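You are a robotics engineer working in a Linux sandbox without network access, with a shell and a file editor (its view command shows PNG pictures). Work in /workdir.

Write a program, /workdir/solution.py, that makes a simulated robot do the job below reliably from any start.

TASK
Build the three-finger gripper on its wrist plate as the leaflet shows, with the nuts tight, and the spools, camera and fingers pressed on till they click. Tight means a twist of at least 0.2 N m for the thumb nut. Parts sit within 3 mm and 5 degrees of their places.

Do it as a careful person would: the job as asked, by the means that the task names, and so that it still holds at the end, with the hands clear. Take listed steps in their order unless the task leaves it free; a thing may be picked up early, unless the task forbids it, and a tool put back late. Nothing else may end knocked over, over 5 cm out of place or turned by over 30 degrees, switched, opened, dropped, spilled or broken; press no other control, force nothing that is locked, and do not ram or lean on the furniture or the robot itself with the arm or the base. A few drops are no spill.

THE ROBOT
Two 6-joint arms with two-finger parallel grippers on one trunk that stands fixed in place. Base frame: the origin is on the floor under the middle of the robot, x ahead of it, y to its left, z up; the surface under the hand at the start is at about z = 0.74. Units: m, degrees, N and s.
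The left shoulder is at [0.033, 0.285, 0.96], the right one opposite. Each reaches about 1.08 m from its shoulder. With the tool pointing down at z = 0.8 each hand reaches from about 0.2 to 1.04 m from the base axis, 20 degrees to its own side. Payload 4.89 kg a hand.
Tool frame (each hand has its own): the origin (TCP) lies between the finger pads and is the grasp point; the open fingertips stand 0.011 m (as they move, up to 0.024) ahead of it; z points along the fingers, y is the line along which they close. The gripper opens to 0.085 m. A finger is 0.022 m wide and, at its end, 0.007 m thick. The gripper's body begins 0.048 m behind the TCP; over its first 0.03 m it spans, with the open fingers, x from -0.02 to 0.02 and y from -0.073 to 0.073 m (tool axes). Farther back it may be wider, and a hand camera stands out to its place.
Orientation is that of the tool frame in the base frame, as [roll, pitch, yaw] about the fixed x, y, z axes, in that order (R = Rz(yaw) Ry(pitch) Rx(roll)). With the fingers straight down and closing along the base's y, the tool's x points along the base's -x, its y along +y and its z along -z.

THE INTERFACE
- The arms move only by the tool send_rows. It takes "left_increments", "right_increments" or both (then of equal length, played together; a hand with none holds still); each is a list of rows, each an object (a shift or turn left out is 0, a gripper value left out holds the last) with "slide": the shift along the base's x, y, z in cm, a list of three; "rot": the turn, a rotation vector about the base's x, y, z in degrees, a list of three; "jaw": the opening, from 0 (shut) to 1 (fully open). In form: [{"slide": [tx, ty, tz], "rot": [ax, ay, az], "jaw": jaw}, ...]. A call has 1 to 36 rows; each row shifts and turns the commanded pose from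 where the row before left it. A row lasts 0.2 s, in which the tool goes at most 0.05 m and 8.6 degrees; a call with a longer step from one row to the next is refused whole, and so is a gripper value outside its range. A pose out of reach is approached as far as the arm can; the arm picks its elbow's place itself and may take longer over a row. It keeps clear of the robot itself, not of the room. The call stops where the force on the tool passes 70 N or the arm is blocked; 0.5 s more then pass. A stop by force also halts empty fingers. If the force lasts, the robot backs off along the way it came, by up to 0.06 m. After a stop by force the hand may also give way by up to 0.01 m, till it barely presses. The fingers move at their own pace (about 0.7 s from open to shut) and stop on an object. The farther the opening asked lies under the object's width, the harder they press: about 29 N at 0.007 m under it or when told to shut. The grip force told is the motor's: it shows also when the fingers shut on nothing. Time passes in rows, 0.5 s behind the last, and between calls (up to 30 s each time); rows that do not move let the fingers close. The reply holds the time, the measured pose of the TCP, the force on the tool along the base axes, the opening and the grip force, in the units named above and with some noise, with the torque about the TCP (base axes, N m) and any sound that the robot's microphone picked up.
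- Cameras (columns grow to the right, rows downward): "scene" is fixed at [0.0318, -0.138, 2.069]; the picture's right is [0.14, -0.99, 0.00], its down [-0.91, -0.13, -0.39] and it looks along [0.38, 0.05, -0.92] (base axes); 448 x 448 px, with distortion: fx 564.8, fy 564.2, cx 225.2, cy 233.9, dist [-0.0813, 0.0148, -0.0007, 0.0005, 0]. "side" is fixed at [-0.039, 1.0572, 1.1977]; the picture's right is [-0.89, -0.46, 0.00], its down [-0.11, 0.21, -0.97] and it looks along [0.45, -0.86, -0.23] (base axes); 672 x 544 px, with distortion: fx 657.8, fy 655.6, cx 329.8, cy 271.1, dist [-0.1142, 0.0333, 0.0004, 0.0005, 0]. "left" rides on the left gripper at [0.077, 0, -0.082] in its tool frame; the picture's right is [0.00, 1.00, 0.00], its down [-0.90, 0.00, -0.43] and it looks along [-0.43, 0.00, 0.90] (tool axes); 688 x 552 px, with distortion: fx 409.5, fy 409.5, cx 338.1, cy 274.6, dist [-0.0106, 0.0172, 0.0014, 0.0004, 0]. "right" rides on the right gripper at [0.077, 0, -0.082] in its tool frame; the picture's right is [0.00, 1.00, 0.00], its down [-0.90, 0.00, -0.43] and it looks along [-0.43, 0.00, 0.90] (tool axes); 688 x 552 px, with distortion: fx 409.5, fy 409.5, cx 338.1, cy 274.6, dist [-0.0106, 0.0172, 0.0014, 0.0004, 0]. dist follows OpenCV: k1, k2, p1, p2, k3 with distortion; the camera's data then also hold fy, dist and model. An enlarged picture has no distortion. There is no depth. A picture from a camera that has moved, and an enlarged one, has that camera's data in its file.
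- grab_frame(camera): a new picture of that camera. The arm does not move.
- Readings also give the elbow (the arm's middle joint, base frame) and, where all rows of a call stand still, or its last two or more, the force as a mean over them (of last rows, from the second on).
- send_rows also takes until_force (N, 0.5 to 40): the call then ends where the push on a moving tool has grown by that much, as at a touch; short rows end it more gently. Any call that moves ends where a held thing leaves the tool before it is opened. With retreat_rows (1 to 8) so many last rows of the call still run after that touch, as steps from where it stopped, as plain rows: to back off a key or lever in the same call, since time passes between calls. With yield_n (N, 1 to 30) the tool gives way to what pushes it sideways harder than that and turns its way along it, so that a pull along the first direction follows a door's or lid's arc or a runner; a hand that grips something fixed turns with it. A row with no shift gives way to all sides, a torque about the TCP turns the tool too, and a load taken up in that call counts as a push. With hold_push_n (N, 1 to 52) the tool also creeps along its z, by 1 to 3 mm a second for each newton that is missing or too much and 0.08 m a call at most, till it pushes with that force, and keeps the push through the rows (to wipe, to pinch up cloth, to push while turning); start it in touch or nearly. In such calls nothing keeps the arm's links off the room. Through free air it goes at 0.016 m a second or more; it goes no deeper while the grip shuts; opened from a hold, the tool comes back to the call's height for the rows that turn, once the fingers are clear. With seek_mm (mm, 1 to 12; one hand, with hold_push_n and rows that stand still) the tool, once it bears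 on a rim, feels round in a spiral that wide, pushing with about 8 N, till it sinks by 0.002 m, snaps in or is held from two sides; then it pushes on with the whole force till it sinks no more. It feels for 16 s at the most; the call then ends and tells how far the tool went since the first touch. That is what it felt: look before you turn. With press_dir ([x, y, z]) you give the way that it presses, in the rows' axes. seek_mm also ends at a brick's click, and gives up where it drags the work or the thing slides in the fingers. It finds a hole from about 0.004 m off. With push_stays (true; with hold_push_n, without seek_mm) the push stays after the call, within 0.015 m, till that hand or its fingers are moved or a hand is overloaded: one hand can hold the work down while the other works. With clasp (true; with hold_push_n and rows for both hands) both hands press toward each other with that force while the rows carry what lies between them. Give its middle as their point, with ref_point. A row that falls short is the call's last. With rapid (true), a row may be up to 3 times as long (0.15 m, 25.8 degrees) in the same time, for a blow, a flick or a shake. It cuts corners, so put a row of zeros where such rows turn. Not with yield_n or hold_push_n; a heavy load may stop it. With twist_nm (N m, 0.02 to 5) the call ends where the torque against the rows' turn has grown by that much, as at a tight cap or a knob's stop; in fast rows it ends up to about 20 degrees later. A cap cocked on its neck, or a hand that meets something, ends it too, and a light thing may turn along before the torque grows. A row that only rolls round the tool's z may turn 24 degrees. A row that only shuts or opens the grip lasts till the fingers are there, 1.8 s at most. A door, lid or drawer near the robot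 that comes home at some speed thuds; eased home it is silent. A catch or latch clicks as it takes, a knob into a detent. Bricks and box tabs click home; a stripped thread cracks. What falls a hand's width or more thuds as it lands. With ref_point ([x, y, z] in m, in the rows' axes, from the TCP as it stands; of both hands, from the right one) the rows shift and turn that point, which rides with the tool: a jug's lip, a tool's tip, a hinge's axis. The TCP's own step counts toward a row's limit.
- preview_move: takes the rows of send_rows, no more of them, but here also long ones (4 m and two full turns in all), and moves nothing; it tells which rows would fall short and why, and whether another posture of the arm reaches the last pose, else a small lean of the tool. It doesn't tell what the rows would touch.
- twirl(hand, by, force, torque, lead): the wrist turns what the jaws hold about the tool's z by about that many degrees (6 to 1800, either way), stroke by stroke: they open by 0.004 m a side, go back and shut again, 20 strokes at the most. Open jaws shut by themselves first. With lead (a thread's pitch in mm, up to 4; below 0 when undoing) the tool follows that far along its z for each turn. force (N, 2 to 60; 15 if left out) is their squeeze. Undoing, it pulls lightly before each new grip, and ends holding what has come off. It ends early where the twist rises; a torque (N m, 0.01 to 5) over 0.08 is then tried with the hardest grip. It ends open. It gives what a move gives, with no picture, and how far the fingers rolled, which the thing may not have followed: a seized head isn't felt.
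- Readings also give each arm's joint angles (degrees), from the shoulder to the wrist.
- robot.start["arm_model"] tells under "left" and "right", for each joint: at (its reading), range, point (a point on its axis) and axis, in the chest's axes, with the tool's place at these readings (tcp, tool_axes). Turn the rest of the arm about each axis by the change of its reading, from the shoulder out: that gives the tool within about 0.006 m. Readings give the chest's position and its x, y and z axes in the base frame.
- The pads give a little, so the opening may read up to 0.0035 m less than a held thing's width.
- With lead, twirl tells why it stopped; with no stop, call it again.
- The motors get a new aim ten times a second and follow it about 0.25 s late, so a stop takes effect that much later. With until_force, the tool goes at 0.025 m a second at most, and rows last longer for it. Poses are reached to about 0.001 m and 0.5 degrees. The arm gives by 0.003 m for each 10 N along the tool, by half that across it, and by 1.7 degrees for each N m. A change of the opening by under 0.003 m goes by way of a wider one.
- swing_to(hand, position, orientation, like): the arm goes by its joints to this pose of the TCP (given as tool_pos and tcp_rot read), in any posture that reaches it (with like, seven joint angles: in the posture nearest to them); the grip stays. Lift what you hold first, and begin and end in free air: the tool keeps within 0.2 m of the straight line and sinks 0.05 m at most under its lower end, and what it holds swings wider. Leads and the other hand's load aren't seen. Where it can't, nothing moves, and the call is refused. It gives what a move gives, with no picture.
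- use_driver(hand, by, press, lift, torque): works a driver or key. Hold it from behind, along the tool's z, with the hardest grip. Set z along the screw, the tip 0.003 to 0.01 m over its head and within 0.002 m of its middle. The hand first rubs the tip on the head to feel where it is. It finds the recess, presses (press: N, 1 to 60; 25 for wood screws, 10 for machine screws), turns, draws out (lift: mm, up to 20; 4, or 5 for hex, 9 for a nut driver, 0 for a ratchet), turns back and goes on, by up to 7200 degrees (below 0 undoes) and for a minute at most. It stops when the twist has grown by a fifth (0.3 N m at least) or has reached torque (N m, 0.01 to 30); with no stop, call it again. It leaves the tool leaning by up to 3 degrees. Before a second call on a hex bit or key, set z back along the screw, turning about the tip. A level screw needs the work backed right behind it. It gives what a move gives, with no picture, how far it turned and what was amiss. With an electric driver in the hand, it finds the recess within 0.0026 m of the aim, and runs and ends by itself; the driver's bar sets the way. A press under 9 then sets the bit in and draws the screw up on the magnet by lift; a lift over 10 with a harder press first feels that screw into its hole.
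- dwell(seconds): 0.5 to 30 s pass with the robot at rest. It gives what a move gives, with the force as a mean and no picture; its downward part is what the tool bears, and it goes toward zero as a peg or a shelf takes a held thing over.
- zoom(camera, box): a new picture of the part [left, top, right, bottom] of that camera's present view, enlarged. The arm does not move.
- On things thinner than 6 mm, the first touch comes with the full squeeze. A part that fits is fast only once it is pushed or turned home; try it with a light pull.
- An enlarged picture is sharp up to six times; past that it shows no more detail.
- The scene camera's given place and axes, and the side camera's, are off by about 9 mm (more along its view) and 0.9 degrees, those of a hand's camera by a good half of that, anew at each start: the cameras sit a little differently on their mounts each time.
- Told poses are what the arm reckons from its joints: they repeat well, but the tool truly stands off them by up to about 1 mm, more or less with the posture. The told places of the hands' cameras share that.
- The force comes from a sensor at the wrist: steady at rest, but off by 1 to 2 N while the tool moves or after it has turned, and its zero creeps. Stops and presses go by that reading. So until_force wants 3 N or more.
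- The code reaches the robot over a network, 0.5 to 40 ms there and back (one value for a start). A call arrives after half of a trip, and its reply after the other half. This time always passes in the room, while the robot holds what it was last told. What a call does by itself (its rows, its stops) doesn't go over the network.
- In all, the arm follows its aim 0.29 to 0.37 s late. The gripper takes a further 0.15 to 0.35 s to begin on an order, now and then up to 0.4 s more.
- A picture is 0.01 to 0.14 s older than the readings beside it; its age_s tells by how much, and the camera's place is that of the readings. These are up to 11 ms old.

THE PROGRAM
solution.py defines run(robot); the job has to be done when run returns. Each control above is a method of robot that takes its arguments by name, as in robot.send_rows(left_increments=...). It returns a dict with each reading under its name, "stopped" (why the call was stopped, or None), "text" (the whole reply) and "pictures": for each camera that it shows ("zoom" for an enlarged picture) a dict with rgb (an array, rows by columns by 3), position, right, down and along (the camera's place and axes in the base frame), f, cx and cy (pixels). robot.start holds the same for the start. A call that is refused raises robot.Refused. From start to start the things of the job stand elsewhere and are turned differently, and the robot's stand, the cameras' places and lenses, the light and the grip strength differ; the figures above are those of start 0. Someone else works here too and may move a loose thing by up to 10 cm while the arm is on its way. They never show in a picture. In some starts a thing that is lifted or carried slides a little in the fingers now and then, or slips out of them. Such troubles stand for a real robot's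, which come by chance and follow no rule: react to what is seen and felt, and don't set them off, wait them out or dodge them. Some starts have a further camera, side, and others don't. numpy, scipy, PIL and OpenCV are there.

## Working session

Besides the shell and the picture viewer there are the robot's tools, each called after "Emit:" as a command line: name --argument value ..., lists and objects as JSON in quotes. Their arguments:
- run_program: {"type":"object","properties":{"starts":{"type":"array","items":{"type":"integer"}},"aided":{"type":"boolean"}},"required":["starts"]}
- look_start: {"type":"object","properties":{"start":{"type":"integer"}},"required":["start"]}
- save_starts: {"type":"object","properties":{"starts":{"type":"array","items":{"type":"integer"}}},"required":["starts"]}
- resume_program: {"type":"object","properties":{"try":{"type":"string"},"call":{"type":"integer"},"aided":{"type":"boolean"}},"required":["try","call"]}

Start 0 reads:
time_s: 0.0
left_tool_pos: [0.5268, 0.1914, 1.1151]
left_tcp_rot: [-180.0, 0.0, -180.0]
left_wrist_force: [0.0, 0.0, 0.0]
left_wrist_torque: [0.0, 0.0, 0.0]
left_grip_width: 0.0853
left_grasp_force: 0.0
left_joint angles: [11.2, 1.5, 0.0, 92.5, 94.0, 90.0, 11.1]
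left_elbow: [0.07, 0.4111, 1.3849]
right_tool_pos: [0.6537, -0.3434, 1.0856]
right_tcp_rot: [-180.0, 0.1, 179.9]
right_wrist_force: [0.0, 0.0, 0.0]
right_wrist_torque: [0.0, 0.0, 0.0]
right_grip_width: 0.0853
right_grasp_force: 0.0
right_joint angles: [-5.6, 12.8, 0.0, 84.1, 97.0, 90.0, -5.5]
right_elbow: [0.1541, -0.422, 1.3748]
chest position: [-0.0, 0.0001, 0.96]
chest axes: [[1.0, 0.0, 0.0], [0.0, 1.0, 0.0], [0.0, 0.0, 1.0]]
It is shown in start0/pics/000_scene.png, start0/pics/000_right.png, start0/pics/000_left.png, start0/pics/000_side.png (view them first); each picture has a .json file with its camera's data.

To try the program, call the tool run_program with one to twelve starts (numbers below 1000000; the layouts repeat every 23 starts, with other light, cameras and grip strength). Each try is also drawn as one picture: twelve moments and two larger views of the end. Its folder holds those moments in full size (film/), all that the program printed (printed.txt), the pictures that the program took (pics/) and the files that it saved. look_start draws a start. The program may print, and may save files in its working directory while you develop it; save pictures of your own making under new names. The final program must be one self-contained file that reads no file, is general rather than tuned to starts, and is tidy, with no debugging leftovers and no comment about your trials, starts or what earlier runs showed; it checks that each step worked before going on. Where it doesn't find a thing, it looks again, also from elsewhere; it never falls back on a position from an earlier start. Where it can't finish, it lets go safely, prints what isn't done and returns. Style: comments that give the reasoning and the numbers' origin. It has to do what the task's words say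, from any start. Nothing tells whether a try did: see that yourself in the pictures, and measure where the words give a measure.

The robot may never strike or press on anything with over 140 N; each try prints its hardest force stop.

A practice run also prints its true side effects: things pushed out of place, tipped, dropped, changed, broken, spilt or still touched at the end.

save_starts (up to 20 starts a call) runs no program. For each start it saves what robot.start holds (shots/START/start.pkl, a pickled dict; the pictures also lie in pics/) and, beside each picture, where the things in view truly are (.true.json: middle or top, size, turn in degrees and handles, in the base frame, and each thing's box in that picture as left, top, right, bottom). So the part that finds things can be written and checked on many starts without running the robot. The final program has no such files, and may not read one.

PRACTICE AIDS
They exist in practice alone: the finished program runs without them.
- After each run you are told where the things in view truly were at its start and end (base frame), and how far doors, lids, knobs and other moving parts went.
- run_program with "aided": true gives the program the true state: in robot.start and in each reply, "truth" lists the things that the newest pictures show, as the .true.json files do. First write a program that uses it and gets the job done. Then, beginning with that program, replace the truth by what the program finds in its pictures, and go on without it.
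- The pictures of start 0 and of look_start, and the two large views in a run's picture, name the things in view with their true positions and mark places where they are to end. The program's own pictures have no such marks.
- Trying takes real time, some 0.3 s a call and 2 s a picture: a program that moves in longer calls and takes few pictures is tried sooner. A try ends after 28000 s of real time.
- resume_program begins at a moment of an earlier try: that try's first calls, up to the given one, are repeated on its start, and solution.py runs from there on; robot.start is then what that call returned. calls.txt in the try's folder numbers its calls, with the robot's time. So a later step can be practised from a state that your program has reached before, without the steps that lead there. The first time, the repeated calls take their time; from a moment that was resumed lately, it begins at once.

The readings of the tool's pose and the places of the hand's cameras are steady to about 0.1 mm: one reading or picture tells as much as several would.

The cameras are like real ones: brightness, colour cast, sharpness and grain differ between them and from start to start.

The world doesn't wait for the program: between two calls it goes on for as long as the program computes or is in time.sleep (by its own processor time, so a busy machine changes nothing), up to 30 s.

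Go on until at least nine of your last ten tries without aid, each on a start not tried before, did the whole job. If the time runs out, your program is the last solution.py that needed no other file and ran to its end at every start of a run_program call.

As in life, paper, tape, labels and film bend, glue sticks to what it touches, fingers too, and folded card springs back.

```bash
cd /workdir; ls -laR . | head -50; cat start0/pics/*.json; nproc; free -g; python3 -c "import cv2, scipy, numpy; print(cv2.__version__, scipy.__version__, numpy.__version__)"
```

```text
.:
total 16
drwxr-xr-x  4 agent agent 4096 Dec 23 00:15 .
drwxr-xr-x 22 root  root  4096 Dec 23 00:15 ..
drwxr-xr-x  2 agent agent 4096 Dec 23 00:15 pics
drwxr-xr-x  3 agent agent 4096 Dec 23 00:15 start0

./pics:
total 8
drwxr-xr-x 2 agent agent 4096 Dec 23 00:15 .
drwxr-xr-x 4 agent agent 4096 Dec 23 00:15 ..

./start0:
total 12
drwxr-xr-x 3 agent agent 4096 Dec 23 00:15 .
drwxr-xr-x 4 agent agent 4096 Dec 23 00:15 ..
drwxr-xr-x 2 agent agent 4096 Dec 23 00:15 pics

./start0/pics:
total 1728
drwxr-xr-x 2 agent agent   4096 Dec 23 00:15 .
drwxr-xr-x 3 agent agent   4096 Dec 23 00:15 ..
-rw-r--r-- 1 agent agent    274 Jan  1  1970 000_left.json
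-rw-r--r-- 1 agent agent 493748 Jan  1  1970 000_left.png
-rw-r--r-- 1 agent agent    273 Jan  1  1970 000_right.json
-rw-r--r-- 1 agent agent 428855 Jan  1  1970 000_right.png
-rw-r--r-- 1 agent agent    274 Jan  1  1970 000_scene.json
-rw-r--r-- 1 agent agent 324420 Jan  1  1970 000_scene.png
-rw-r--r-- 1 agent agent    276 Jan  1  1970 000_side.json
-rw-r--r-- 1 agent agent 489021 Jan  1  1970 000_side.png
{"position": [0.4497, 0.1911, 1.1966], "right": [0.0006, 1.0, -0.0011], "down": [0.9028, -0.0002, 0.4299], "along": [0.4299, -0.0013, -0.9028], "f": 409.5, "cx": 338.1, "cy": 274.6, "fy": 409.5, "dist": [-0.0106, 0.0172, 0.0014, 0.0004, 0], "model": "radial", "age_s": 0.03}{"position": [0.5765, -0.3435, 1.1665], "right": [0.0022, 1.0, -0.0014], "down": [0.902, -0.0014, 0.4317], "along": [0.4317, -0.0022, -0.902], "f": 409.5, "cx": 338.1, "cy": 274.6, "fy": 409.5, "dist": [-0.0106, 0.0172, 0.0014, 0.0004, 0], "model": "radial", "age_s": 0.03}{"position": [0.0318, -0.138, 2.069], "right": [0.1413, -0.99, 0.0], "down": [-0.9132, -0.1303, -0.3861], "along": [0.3823, 0.0546, -0.9224], "f": 564.8, "cx": 225.2, "cy": 233.9, "fy": 564.2, "dist": [-0.0813, 0.0148, -0.0007, 0.0005, 0], "model": "radial", "age_s": 0.031}{"position": [-0.039, 1.0572, 1.1977], "right": [-0.8868, -0.4621, 0.0], "down": [-0.1079, 0.2071, -0.9723], "along": [0.4493, -0.8623, -0.2335], "f": 657.8, "cx": 329.8, "cy": 271.1, "fy": 655.6, "dist": [-0.1142, 0.0333, 0.0004, 0.0005, 0], "model": "radial", "age_s": 0.03}2
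               total        used        free      shared  buff/cache   available
Mem:               3           0           3           0           0           3
Swap:              0           0           0
4.12.0 1.16.1 2.3.5
```

View /workdir/start0/pics/000_scene.png

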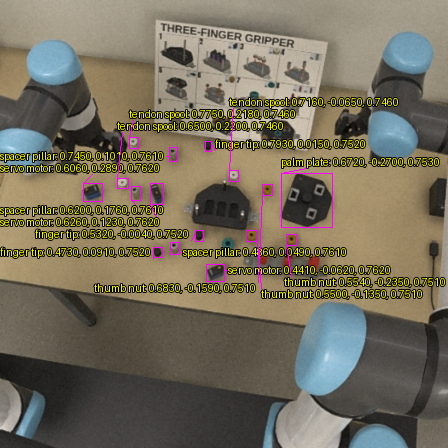

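View /workdir/start0/pics/000_right.png

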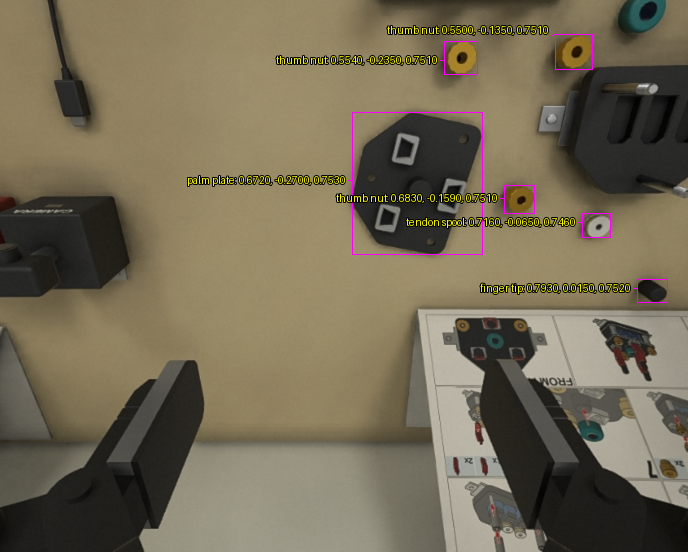

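View /workdir/start0/pics/000_left.png

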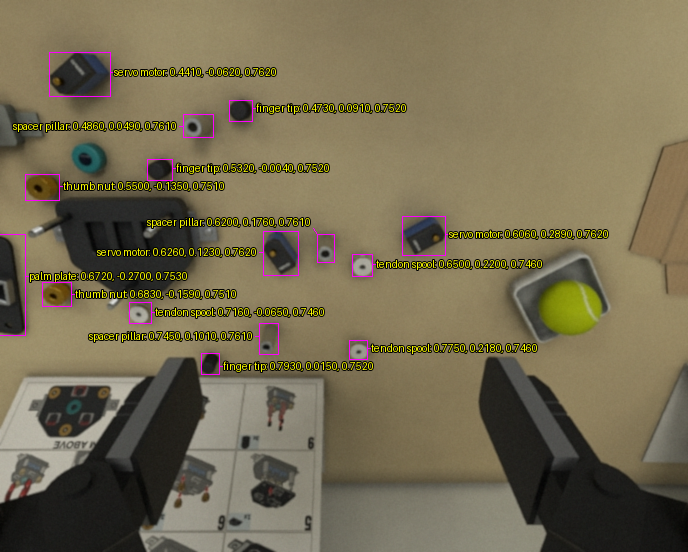

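View /workdir/start0/pics/000_side.png

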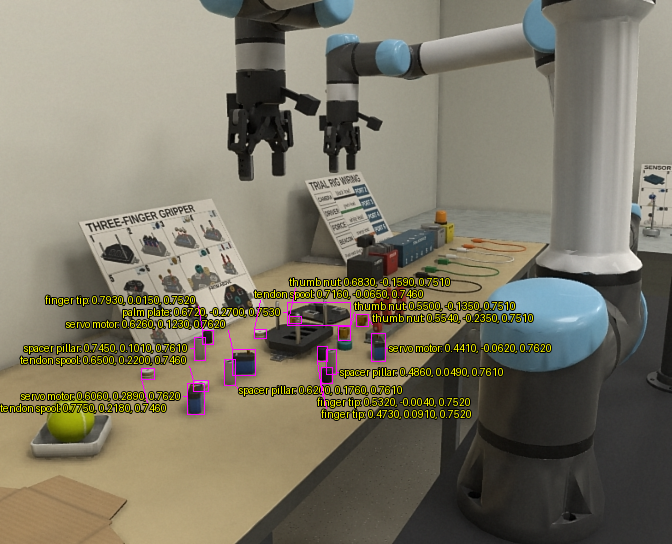

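Emit:
save_starts --starts '[0,1,2,3,4,5,6,7,8,9,10,11,12,13,14,15,16,17,18,19]'

```text
shots/0: start.pkl, pics/000_scene.true.json, pics/000_right.true.json, pics/000_left.true.json, pics/000_side.true.json
shots/1: start.pkl, pics/000_scene.true.json, pics/000_right.true.json, pics/000_left.true.json, pics/000_side.true.json
shots/2: start.pkl, pics/000_scene.true.json, pics/000_right.true.json, pics/000_left.true.json, pics/000_side.true.json
shots/3: start.pkl, pics/000_scene.true.json, pics/000_right.true.json, pics/000_left.true.json, pics/000_side.true.json
shots/4: start.pkl, pics/000_scene.true.json, pics/000_right.true.json, pics/000_left.true.json, pics/000_side.true.json
shots/5: start.pkl, pics/000_scene.true.json, pics/000_right.true.json, pics/000_left.true.json, pics/000_side.true.json
shots/6: start.pkl, pics/000_scene.true.json, pics/000_right.true.json, pics/000_left.true.json, pics/000_side.true.json
shots/7: start.pkl, pics/000_scene.true.json, pics/000_right.true.json, pics/000_left.true.json, pics/000_side.true.json
shots/8: start.pkl, pics/000_scene.true.json, pics/000_right.true.json, pics/000_left.true.json, pics/000_side.true.json
shots/9: start.pkl, pics/000_scene.true.json, pics/000_right.true.json, pics/000_left.true.json, pics/000_side.true.json
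shots/10: start.pkl, pics/000_scene.true.json, pics/000_right.true.json, pics/000_left.true.json, pics/000_side.true.json
shots/11: start.pkl, pics/000_scene.true.json, pics/000_right.true.json, pics/000_left.true.json, pics/000_side.true.json
shots/12: start.pkl, pics/000_scene.true.json, pics/000_right.true.json, pics/000_left.true.json, pics/000_side.true.json
shots/13: start.pkl, pics/000_scene.true.json, pics/000_right.true.json, pics/000_left.true.json, pics/000_side.true.json
shots/14: start.pkl, pics/000_scene.true.json, pics/000_right.true.json, pics/000_left.true.json, pics/000_side.true.json
shots/15: start.pkl, pics/000_scene.true.json, pics/000_right.true.json, pics/000_left.true.json, pics/000_side.true.json
shots/16: start.pkl, pics/000_scene.true.json, pics/000_right.true.json, pics/000_left.true.json, pics/000_side.true.json
shots/17: start.pkl, pics/000_scene.true.json, pics/000_right.true.json, pics/000_left.true.json, pics/000_side.true.json
shots/18: start.pkl, pics/000_scene.true.json, pics/000_right.true.json, pics/000_left.true.json, pics/000_side.true.json
shots/19: start.pkl, pics/000_scene.true.json, pics/000_right.true.json, pics/000_left.true.json, pics/000_side.true.json
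```

```bash
cd /workdir; cat > solution.py <<'E'
def run(robot):
    print(robot.start.keys())
    print(robot.start['text'])
    print(robot.start['arm_model'])
    print([a for a in dir(robot) if not a.startswith('_')])
    for box in ([150,15,330,150],[150,15,245,90],[235,25,330,100],[150,65,245,140],[235,75,330,150],[180,170,280,270],[260,150,360,250],[220,220,330,300]):
        r=robot.zoom(camera='scene',box=box)
        print(r['text'], r['pictures']['zoom']['rgb'].shape)
E
```

```text
(no output)
```

Emit:
run_program --starts '[0]' --aided true

```text
start 0: the program ran to its end; ended at 0 s after 8 calls; force stops 0; side effects: none; picture: runs/002_start0/film.png
truly, at the start (base frame, m): servo motor middle [0.441, -0.062, 0.762], turned -147.0 degrees; spacer pillar middle [0.62, 0.176, 0.761], turned -129.0 degrees; servo motor middle [0.606, 0.289, 0.762], turned 31.0 degrees; spacer pillar middle [0.486, 0.049, 0.761], turned 0.0 degrees; servo motor middle [0.626, 0.123, 0.762], turned 121.0 degrees; spacer pillar middle [0.745, 0.101, 0.761], turned 113.0 degrees; palm plate middle [0.672, -0.27, 0.753], turned 168.0 degrees; finger tip middle [0.532, -0.004, 0.752], turned -115.0 degrees; finger tip middle [0.473, 0.091, 0.752], turned -160.0 degrees; finger tip middle [0.793, 0.015, 0.752], turned 161.0 degrees; tendon spool middle [0.65, 0.22, 0.746], turned 162.0 degrees; tendon spool middle [0.775, 0.218, 0.746], turned 18.0 degrees; tendon spool middle [0.716, -0.065, 0.746], turned -38.0 degrees; thumb nut middle [0.554, -0.235, 0.751], turned -89.0 degrees; thumb nut middle [0.683, -0.159, 0.751], turned 47.0 degrees; thumb nut middle [0.55, -0.135, 0.751], turned -48.0 degrees
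truly, at the end (base frame, m): servo motor middle [0.441, -0.062, 0.762], turned -147.0 degrees; spacer pillar middle [0.62, 0.176, 0.761], turned -129.0 degrees; servo motor middle [0.606, 0.289, 0.762], turned 31.0 degrees; spacer pillar middle [0.486, 0.049, 0.761], turned 0.0 degrees; servo motor middle [0.626, 0.123, 0.762], turned 121.0 degrees; spacer pillar middle [0.745, 0.101, 0.761], turned 113.0 degrees; palm plate middle [0.672, -0.27, 0.753], turned 168.0 degrees; finger tip middle [0.532, -0.004, 0.752], turned -115.0 degrees; finger tip middle [0.473, 0.091, 0.752], turned -160.0 degrees; finger tip middle [0.793, 0.015, 0.752], turned 161.0 degrees; tendon spool middle [0.65, 0.22, 0.746], turned 162.0 degrees; tendon spool middle [0.775, 0.218, 0.746], turned 18.0 degrees; tendon spool middle [0.716, -0.065, 0.746], turned -38.0 degrees; thumb nut middle [0.554, -0.235, 0.751], turned -89.0 degrees; thumb nut middle [0.683, -0.159, 0.751], turned 47.0 degrees; thumb nut middle [0.55, -0.135, 0.751], turned -48.0 degrees
rque: [0.0, 0.0, 0.0]
left_grip_width: 0.0853
left_grasp_force: 0.0
left_joint angles: [11.2, 1.5, 0.0, 92.5, 94.0, 90.0, 11.1]
left_elbow: [0.07, 0.4111, 1.3849]
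right_tool_pos: [0.6537, -0.3434, 1.0856]
right_tcp_rot: [-180.0, 0.1, 179.9]
right_wrist_force: [0.0, 0.0, 0.0]
right_wrist_torque: [0.0, 0.0, 0.0]
right_grip_width: 0.0853
right_grasp_force: 0.0
right_joint angles: [-5.6, 12.8, 0.0, 84.1, 97.0, 90.0, -5.5]
right_elbow: [0.1541, -0.422, 1.3748]
chest position: [-0.0, 0.0001, 0.96]
chest axes: [[1.0, 0.0, 0.0], [0.0, 1.0, 0.0], [0.0, 0.0, 1.0]]
{'left': {'at': [11.15, 1.51, 0.0, 92.52, 94.03, 89.99, 11.14], 'range': [[-170.0, 170.0], [-95.0, 112.0], [0.0, 0.0], [2.0, 164.0], [-66.0, 273.0], [-170.0, 170.0], [-175.0, 175.0]], 'point': [[0.06, 0.42, 0.0], [0.0333, 0.2846, 0.0], [0.0333, 0.2846, 0.0], [0.0696, 0.411, 0.4249], [0.4533, 0.3353, 0.3973], [0.4287, 0.2107, 0.3973], [0.5268, 0.1914, 0.2973]], 'axis': [[0.0, 0.0, -1.0], [0.1935, 0.9811, 0.0], [0.0, 0.0, 0.0], [0.1935, 0.9811, 0.0], [-0.1935, -0.9811, 0.0], [0.9811, -0.1935, -0.0001], [0.0001, 0.0001, 1.0]], 'slides': [False, False, False, False, False, False, False], 'tcp': [0.5268, 0.1913, 0.1552], 'tool_axes': [[-1.0, 0.0002, 0.0001], [0.0002, 1.0, -0.0001], [-0.0001, -0.0001, -1.0]]}, 'right': {'at': [-5.56, 12.76, 0.0, 84.15, 97.0, 90.03, -5.46], 'range': [[-170.0, 170.0], [-95.0, 112.0], [0.0, 0.0], [2.0, 164.0], [-66.0, 273.0], [-170.0, 170.0], [-175.0, 175.0]], 'point': [[0.06, -0.42, 0.0], [0.0734, -0.2827, 0.0], [0.0734, -0.2827, 0.0], [0.1541, -0.4221, 0.4145], [0.5414, -0.4598, 0.3674], [0.5537, -0.3334, 0.3674], [0.6534, -0.3432, 0.2675]], 'axis': [[0.0, 0.0, 1.0], [0.0969, 0.9953, 0.0], [0.0, 0.0, 0.0], [0.0969, 0.9953, 0.0], [-0.0969, -0.9953, 0.0], [-0.9953, 0.0969, -0.0016], [0.0016, -0.0007, -1.0]], 'slides': [False, False, False, False, False, False, False], 'tcp': [0.6536, -0.3433, 0.1255], 'tool_axes': [[-1.0, 0.0018, -0.0016], [0.0018, 1.0, -0.0007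], [0.0016, -0.0007, -1.0]]}}
['Refused', 'start']
2.45 times; it has an f, cx and cy of its own (448, 448, 3)
4.65 times; it has an f, cx and cy of its own (448, 448, 3)
4.65 times; it has an f, cx and cy of its own (448, 448, 3)
4.68 times; it has an f, cx and cy of its own (448, 448, 3)
4.67 times; it has an f, cx and cy of its own (448, 448, 3)
4.47 times; it has an f, cx and cy of its own (448, 448, 3)
4.45 times; it has an f, cx and cy of its own (448, 448, 3)
4.06 times; it has an f, cx and cy of its own (448, 448, 3)
```

```bash
cd /workdir; ls -R runs | head -50; cat runs/002_start0/calls.txt; head -c 1500 runs/002_start0/printed.txt; ls -R shots/0; cat shots/0/pics/000_scene.true.json
```

```text
runs:
002_start0

runs/002_start0:
calls.txt
film
film.png
pics
printed.txt
solution.py

runs/002_start0/film:
00_0s.png
01_0s.png
02_0s.png
03_0s.png
04_0s.png
05_0s.png
06_0s.png
07_0s.png
08_0s.png
09_0s.png
10_0s.png
11_0s.png

runs/002_start0/pics:
000_left.json
000_left.png
000_right.json
000_right.png
000_scene.json
000_scene.png
000_side.json
000_side.png
001_zoom.json
001_zoom.png
002_zoom.json
002_zoom.png
003_zoom.json
003_zoom.png
004_zoom.json
004_zoom.png
005_zoom.json
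005_zoom.png
006_zoom.json
006_zoom.png
007_zoom.json
007_zoom.png
008_zoom.json
008_zoom.png
1 0.1 s zoom
2 0.1 s zoom
3 0.1 s zoom
4 0.1 s zoom
5 0.1 s zoom
6 0.1 s zoom
7 0.2 s zoom
8 0.2 s zoom
dict_keys(['stopped', 'text', 'time_s', 'left_tool_pos', 'left_tcp_rot', 'left_wrist_force', 'left_wrist_torque', 'left_grip_width', 'left_grasp_force', 'left_joint angles', 'left_elbow', 'right_tool_pos', 'right_tcp_rot', 'right_wrist_force', 'right_wrist_torque', 'right_grip_width', 'right_grasp_force', 'right_joint angles', 'right_elbow', 'chest position', 'chest axes', 'truth', 'pictures', 'arm_model'])
time_s: 0.0
left_tool_pos: [0.5268, 0.1914, 1.1151]
left_tcp_rot: [-180.0, 0.0, -180.0]
left_wrist_force: [0.0, 0.0, 0.0]
left_wrist_torque: [0.0, 0.0, 0.0]
left_grip_width: 0.0853
left_grasp_force: 0.0
left_joint angles: [11.2, 1.5, 0.0, 92.5, 94.0, 90.0, 11.1]
left_elbow: [0.07, 0.4111, 1.3849]
right_tool_pos: [0.6537, -0.3434, 1.0856]
right_tcp_rot: [-180.0, 0.1, 179.9]
right_wrist_force: [0.0, 0.0, 0.0]
right_wrist_torque: [0.0, 0.0, 0.0]
right_grip_width: 0.0853
right_grasp_force: 0.0
right_joint angles: [-5.6, 12.8, 0.0, 84.1, 97.0, 90.0, -5.5]
right_elbow: [0.1541, -0.422, 1.3748]
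chest position: [-0.0, 0.0001, 0.96]
chest axes: [[1.0, 0.0, 0.0], [0.0, 1.0, 0.0], [0.0, 0.0, 1.0]]
{'left': {'at': [11.15, 1.51, 0.0, 92.52, 94.03, 89.99, 11.14], 'range': [[-170.0, 170.0], [-95.0, 112.0], [0.0, 0.0], [2.0, 164.0], [-66.0, 273.0], [-170.0, 170.0], [-175.0, 175.0]], 'point': [[0.06, 0.42, 0.0], [0.0333, 0.2846, 0.0], [0.0333, 0.2846, 0.0], [0.0696, 0.411, 0.4249], [0.4533, 0.3353, 0.3973], [0.4287, 0.2107, 0.3973], [0.5268, 0.1914, 0.2973]], 'axis': [[0.0, 0.0, -1.0], [0.shots/0:
pics
start.pkl

shots/0/pics:
000_left.json
000_left.png
000_left.true.json
000_right.json
000_right.png
000_right.true.json
000_scene.json
000_scene.png
000_scene.true.json
000_side.json
000_side.png
000_side.true.json
{"time_s": 0.0, "things": [{"name": "servo motor", "centre": [0.441, -0.062, 0.762], "size": [0.02, 0.04, 0.045], "yaw": -147.0, "tilt": 0, "foot_top_z": [0.74, 0.785], "box": [206, 264, 224, 281]}, {"name": "spacer pillar", "centre": [0.62, 0.176, 0.761], "size": [0.018, 0.018, 0.042], "yaw": -129.0, "tilt": 0, "foot_top_z": [0.74, 0.782], "box": [131, 186, 140, 200]}, {"name": "servo motor", "centre": [0.606, 0.289, 0.762], "size": [0.02, 0.04, 0.045], "yaw": 31.0, "tilt": 0, "foot_top_z": [0.74, 0.785], "box": [83, 183, 102, 201]}, {"name": "spacer pillar", "centre": [0.486, 0.049, 0.761], "size": [0.018, 0.018, 0.042], "yaw": 0.0, "tilt": 0, "foot_top_z": [0.74, 0.782], "box": [170, 242, 179, 254]}, {"name": "servo motor", "centre": [0.626, 0.123, 0.762], "size": [0.02, 0.04, 0.045], "yaw": 121.0, "tilt": 0, "foot_top_z": [0.74, 0.785], "box": [150, 183, 163, 204]}, {"name": "spacer pillar", "centre": [0.745, 0.101, 0.761], "size": [0.018, 0.018, 0.042], "yaw": 113.0, "tilt": 0, "foot_top_z": [0.74, 0.782], "box": [169, 147, 177, 161]}, {"name": "palm plate",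 "centre": [0.672, -0.27, 0.753], "size": [0.14, 0.113, 0.026], "yaw": 168.0, "tilt": 0, "foot_top_z": [0.74, 0.766], "box": [281, 173, 332, 227]}, {"name": "finger tip", "centre": [0.532, -0.004, 0.752], "size": [0.019, 0.019, 0.024], "yaw": -115.0, "tilt": 0, "foot_top_z": [0.74, 0.764], "box": [195, 230, 203, 241]}, {"name": "finger tip", "centre": [0.473, 0.091, 0.752], "size": [0.019, 0.019, 0.024], "yaw": -160.0, "tilt": 0, "foot_top_z": [0.74, 0.764], "box": [153, 247, 162, 257]}, {"name": "finger tip", "centre": [0.793, 0.015, 0.752], "size": [0.019, 0.019, 0.024], "yaw": 161.0, "tilt": 0, "foot_top_z": [0.74, 0.764], "box": [205, 141, 211, 151]}, {"name": "tendon spool", "centre": [0.65, 0.22, 0.746], "size": [0.024, 0.024, 0.012], "yaw": 162.0, "tilt": 0, "foot_top_z": [0.74, 0.752], "box": [117, 178, 128, 188]}, {"name": "tendon spool", "centre": [0.775, 0.218, 0.746], "size": [0.024, 0.024, 0.012], "yaw": 18.0, "tilt": 0, "foot_top_z": [0.74, 0.752], "box": [129, 137, 138, 148]}, {"name": "tendon spool", "centre": [0.716, -0.065, 0.746], "size": [0.024, 0.024, 0.012], "yaw": -38.0, "tilt": 0, "foot_top_z": [0.74, 0.752], "box": [229, 170, 238, 181]}, {"name": "thumb nut", "centre": [0.554, -0.235, 0.751], "size": [0.026, 0.026, 0.022], "yaw": -89.0, "tilt": 0, "foot_top_z": [0.74, 0.762], "box": [286, 234, 296, 245]}, {"name": "thumb nut", "centre": [0.683, -0.159, 0.751], "size": [0.026, 0.026, 0.022], "yaw": 47.0, "tilt": 0, "foot_top_z": [0.74, 0.762], "box": [262, 184, 272, 195]}, {"name": "thumb nut", "centre": [0.55, -0.135, 0.751], "size": [0.026, 0.026, 0.022], "yaw": -48.0, "tilt": 0, "foot_top_z": [0.74, 0.762], "box": [246, 230, 257, 241]}]}
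```

View /workdir/runs/002_start0/film.png

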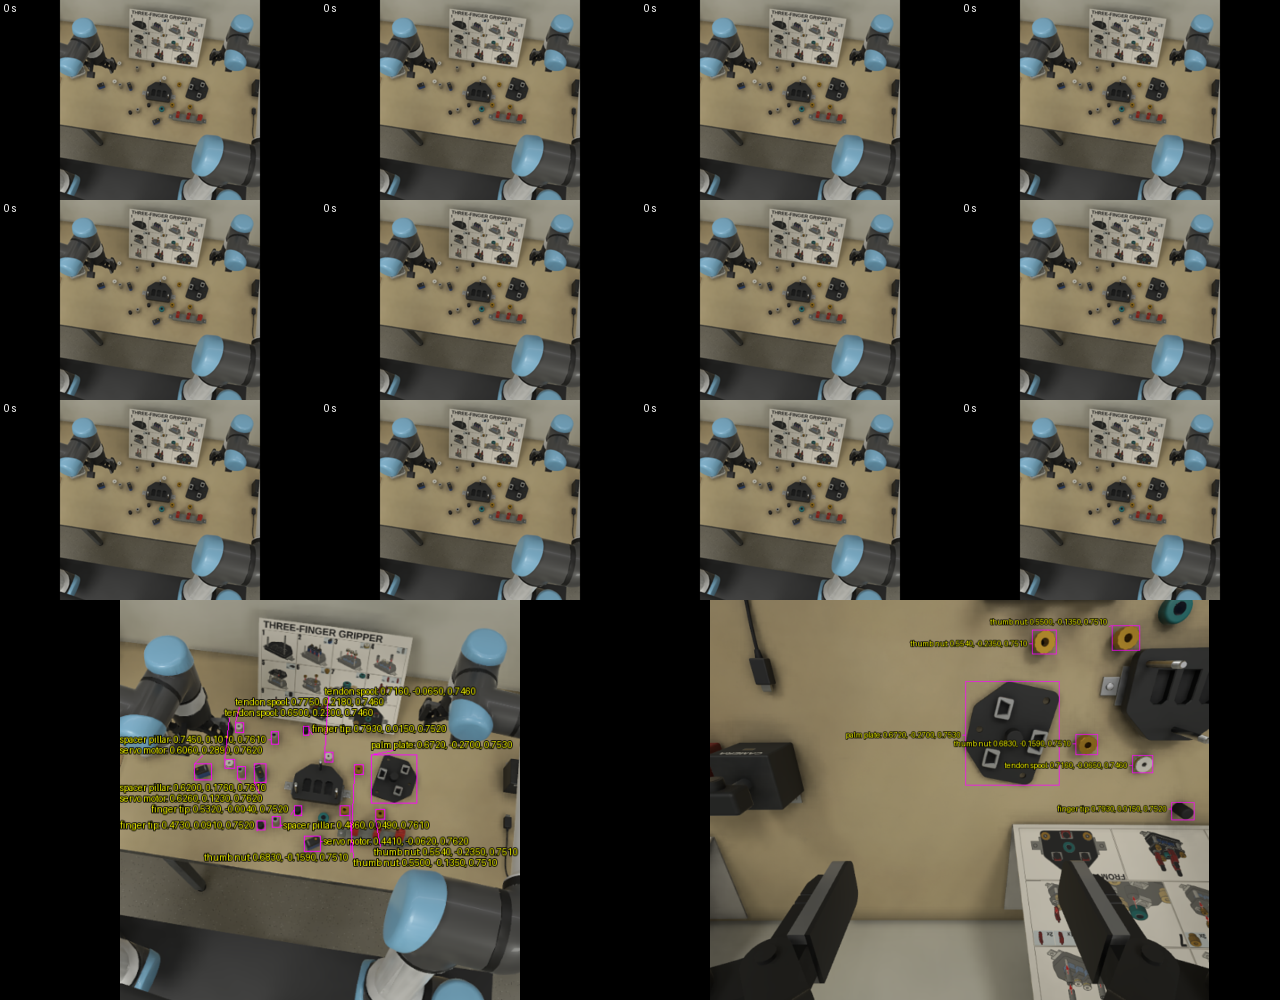

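```bash
cd /workdir; mkdir -p tmp; cat > mont.py <<'E'
import sys, cv2, numpy as np
def mont(ims, cols, out, scale=1.0):
    ims=[cv2.imread(i) if isinstance(i,str) else i for i in ims]
    if scale!=1: ims=[cv2.resize(i,None,fx=scale,fy=scale,interpolation=cv2.INTER_AREA if scale<1 else cv2.INTER_CUBIC) for i in ims]
    h=max(i.shape[0] for i in ims); w=max(i.shape[1] for i in ims)
    rows=(len(ims)+cols-1)//cols
    M=np.zeros((rows*h,cols*w,3),np.uint8)
    for k,i in enumerate(ims):
        M[(k//cols)*h:(k//cols)*h+i.shape[0],(k%cols)*w:(k%cols)*w+i.shape[1]]=i
    cv2.imwrite(out,M)
if __name__=='__main__':
    mont(sys.argv[4:],int(sys.argv[2]),sys.argv[1],float(sys.argv[3]))
E
python3 mont.py tmp/a.png 3 1 runs/002_start0/pics/00[1-8]_zoom.png; cat runs/002_start0/pics/002_zoom.json
```

```text
{"position": [0.0318, -0.138, 2.069], "right": [0.1413, -0.99, 0.0], "down": [-0.9132, -0.1303, -0.3861], "along": [0.3823, 0.0546, -0.9224], "f": 2627.7, "cx": 354.8, "cy": 1076.9, "age_s": 0.044}
```

View /workdir/tmp/a.png

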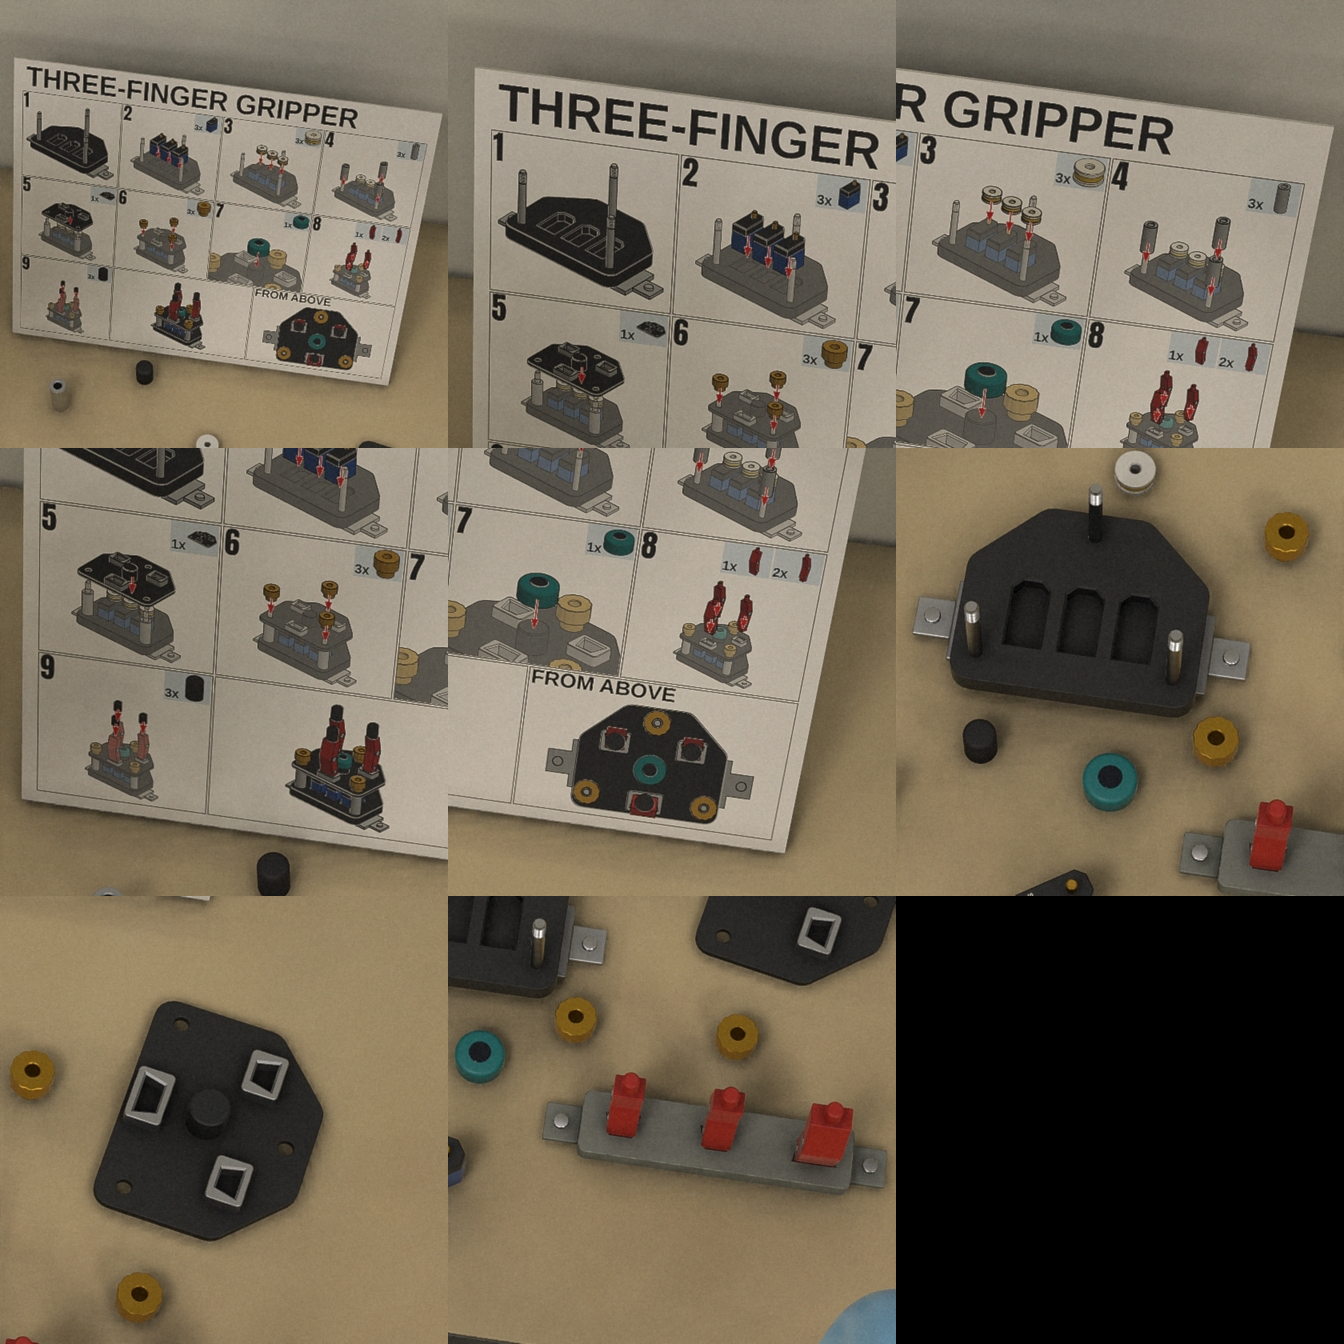

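```bash
cd /workdir; python3 - <<'E'
import cv2,pickle
from mont import mont
ims=[cv2.imread(f'shots/{i}/pics/000_scene.png') for i in range(20)]
for i,m in enumerate(ims): cv2.putText(m,str(i),(5,440),0,0.8,(0,255,255),2)
mont(ims[:12],4,'tmp/a.png'); mont(ims[12:],4,'tmp/b.png')
for i in range(20):
    s=pickle.load(open(f'shots/{i}/start.pkl','rb'))
    p=s['pictures']
    print(i,s['left_tool_pos'],s['right_tool_pos'],s['chest position'],list(p),p['scene']['position'],p['scene']['f'],p['left']['f'],p['left']['rgb'].shape,p['scene']['rgb'].shape)
print(p['left'].keys())
E
```

```text
0 [0.5268, 0.1914, 1.1151] [0.6537, -0.3434, 1.0856] [-0.0, 0.0001, 0.96] ['scene', 'right', 'left', 'side'] [ 0.0318 -0.138   2.069 ] 564.8 409.5 (552, 688, 3) (448, 448, 3)
1 [0.5399, 0.1496, 1.0808] [0.5626, -0.4287, 1.0736] [0.0, -0.0, 0.96] ['scene', 'right', 'left', 'side'] [ 0.0907 -0.0157  2.1869] 564.8 409.5 (552, 688, 3) (448, 448, 3)
2 [0.6132, 0.127, 1.0249] [0.5259, -0.3804, 1.06] [-0.0001, 0.0002, 0.96] ['scene', 'right', 'left', 'side'] [0.2227 0.0638 1.8041] 472.9 409.5 (552, 688, 3) (448, 448, 3)
3 [0.5355, 0.3375, 1.0697] [0.5874, -0.1457, 1.0911] [0.0001, -0.0001, 0.96] ['scene', 'right', 'left', 'side'] [0.2997 0.1874 2.1603] 526.9 409.5 (552, 688, 3) (448, 448, 3)
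4 [0.5279, 0.188, 1.0898] [0.5183, -0.2163, 1.0179] [-0.0001, -0.0, 0.9601] ['scene', 'right', 'left', 'side'] [ 0.1592 -0.0718  1.7902] 450.0 409.5 (552, 688, 3) (448, 448, 3)
5 [0.5498, 0.1088, 1.1081] [0.6175, -0.405, 1.0773] [-0.0002, -0.0001, 0.96] ['scene', 'right', 'left', 'side'] [ 0.3873 -0.2401  1.8725] 444.8 409.5 (552, 688, 3) (448, 448, 3)
6 [0.6278, 0.2958, 1.0246] [0.5741, -0.3034, 1.1196] [0.0001, 0.0001, 0.96] ['scene', 'right', 'left', 'side'] [0.2425 0.0827 2.1061] 564.8 409.5 (552, 688, 3) (448, 448, 3)
7 [0.5396, 0.151, 1.0452] [0.6049, -0.2867, 1.0902] [0.0, -0.0001, 0.9602] ['scene', 'right', 'left', 'side'] [ 0.4141 -0.1669  1.7835] 476.1 409.5 (552, 688, 3) (448, 448, 3)
8 [0.6473, 0.2742, 1.1125] [0.5427, -0.1405, 1.1087] [0.0001, -0.0002, 0.9601] ['scene', 'right', 'left', 'side'] [0.0531 0.1019 2.1373] 484.9 409.5 (552, 688, 3) (448, 448, 3)
9 [0.6111, 0.2705, 1.0953] [0.6548, -0.3374, 1.093] [0.0001, 0.0, 0.96] ['scene', 'right', 'left', 'side'] [0.2319 0.0115 1.7928] 401.8 409.5 (552, 688, 3) (448, 448, 3)
10 [0.556, 0.0712, 1.1054] [0.6188, -0.395, 1.059] [0.0001, -0.0001, 0.96] ['scene', 'right', 'left', 'side'] [ 0.4446 -0.1896  2.2306] 564.8 409.5 (552, 688, 3) (448, 448, 3)
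11 [0.6282, 0.2658, 1.0979] [0.6267, -0.2982, 1.0607] [0.0002, 0.0001, 0.9598] ['scene', 'right', 'left', 'side'] [-0.0099  0.1303  2.1345] 562.7 409.5 (552, 688, 3) (448, 448, 3)
12 [0.6159, 0.3453, 1.0953] [0.5718, -0.277, 1.0612] [0.0, 0.0001, 0.9598] ['scene', 'right', 'left', 'side'] [0.2866 0.1877 2.1498] 519.5 409.5 (552, 688, 3) (448, 448, 3)
13 [0.5949, 0.1621, 1.0762] [0.5448, -0.3228, 1.0484] [0.0001, 0.0002, 0.9601] ['scene', 'right', 'left', 'side'] [ 0.0939 -0.1144  1.7485] 456.0 409.5 (552, 688, 3) (448, 448, 3)
14 [0.5558, 0.0772, 1.0862] [0.5523, -0.3304, 1.0877] [0.0, 0.0001, 0.9598] ['scene', 'right', 'left', 'side'] [ 0.1585 -0.1156  1.7965] 417.1 409.5 (552, 688, 3) (448, 448, 3)
15 [0.5284, 0.187, 1.0927] [0.5561, -0.3578, 1.1027] [0.0, -0.0, 0.9601] ['scene', 'right', 'left', 'side'] [0.2454 0.0115 1.8979] 473.3 409.5 (552, 688, 3) (448, 448, 3)
16 [0.5229, 0.2018, 1.0429] [0.6004, -0.2413, 1.0656] [0.0002, 0.0001, 0.9598] ['scene', 'right', 'left', 'side'] [0.2081 0.123  2.0936] 564.8 409.5 (552, 688, 3) (448, 448, 3)
17 [0.5323, 0.1755, 1.0432] [0.5287, -0.1869, 1.0866] [-0.0001, 0.0, 0.96] ['scene', 'right', 'left', 'side'] [0.1576 0.0766 1.8439] 477.0 409.5 (552, 688, 3) (448, 448, 3)
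18 [0.523, 0.2017, 1.096] [0.5004, -0.2528, 1.0754] [0.0002, 0.0, 0.96] ['scene', 'right', 'left', 'side'] [ 0.1397 -0.0413  1.7703] 457.6 409.5 (552, 688, 3) (448, 448, 3)
19 [0.6081, 0.2155, 1.0254] [0.4852, -0.2814, 1.0989] [0.0, -0.0001, 0.9601] ['scene', 'right', 'left', 'side'] [0.2051 0.0661 1.7487] 463.7 409.5 (552, 688, 3) (448, 448, 3)
dict_keys(['position', 'right', 'down', 'along', 'f', 'cx', 'cy', 'fy', 'dist', 'model', 'age_s', 'rgb'])
```

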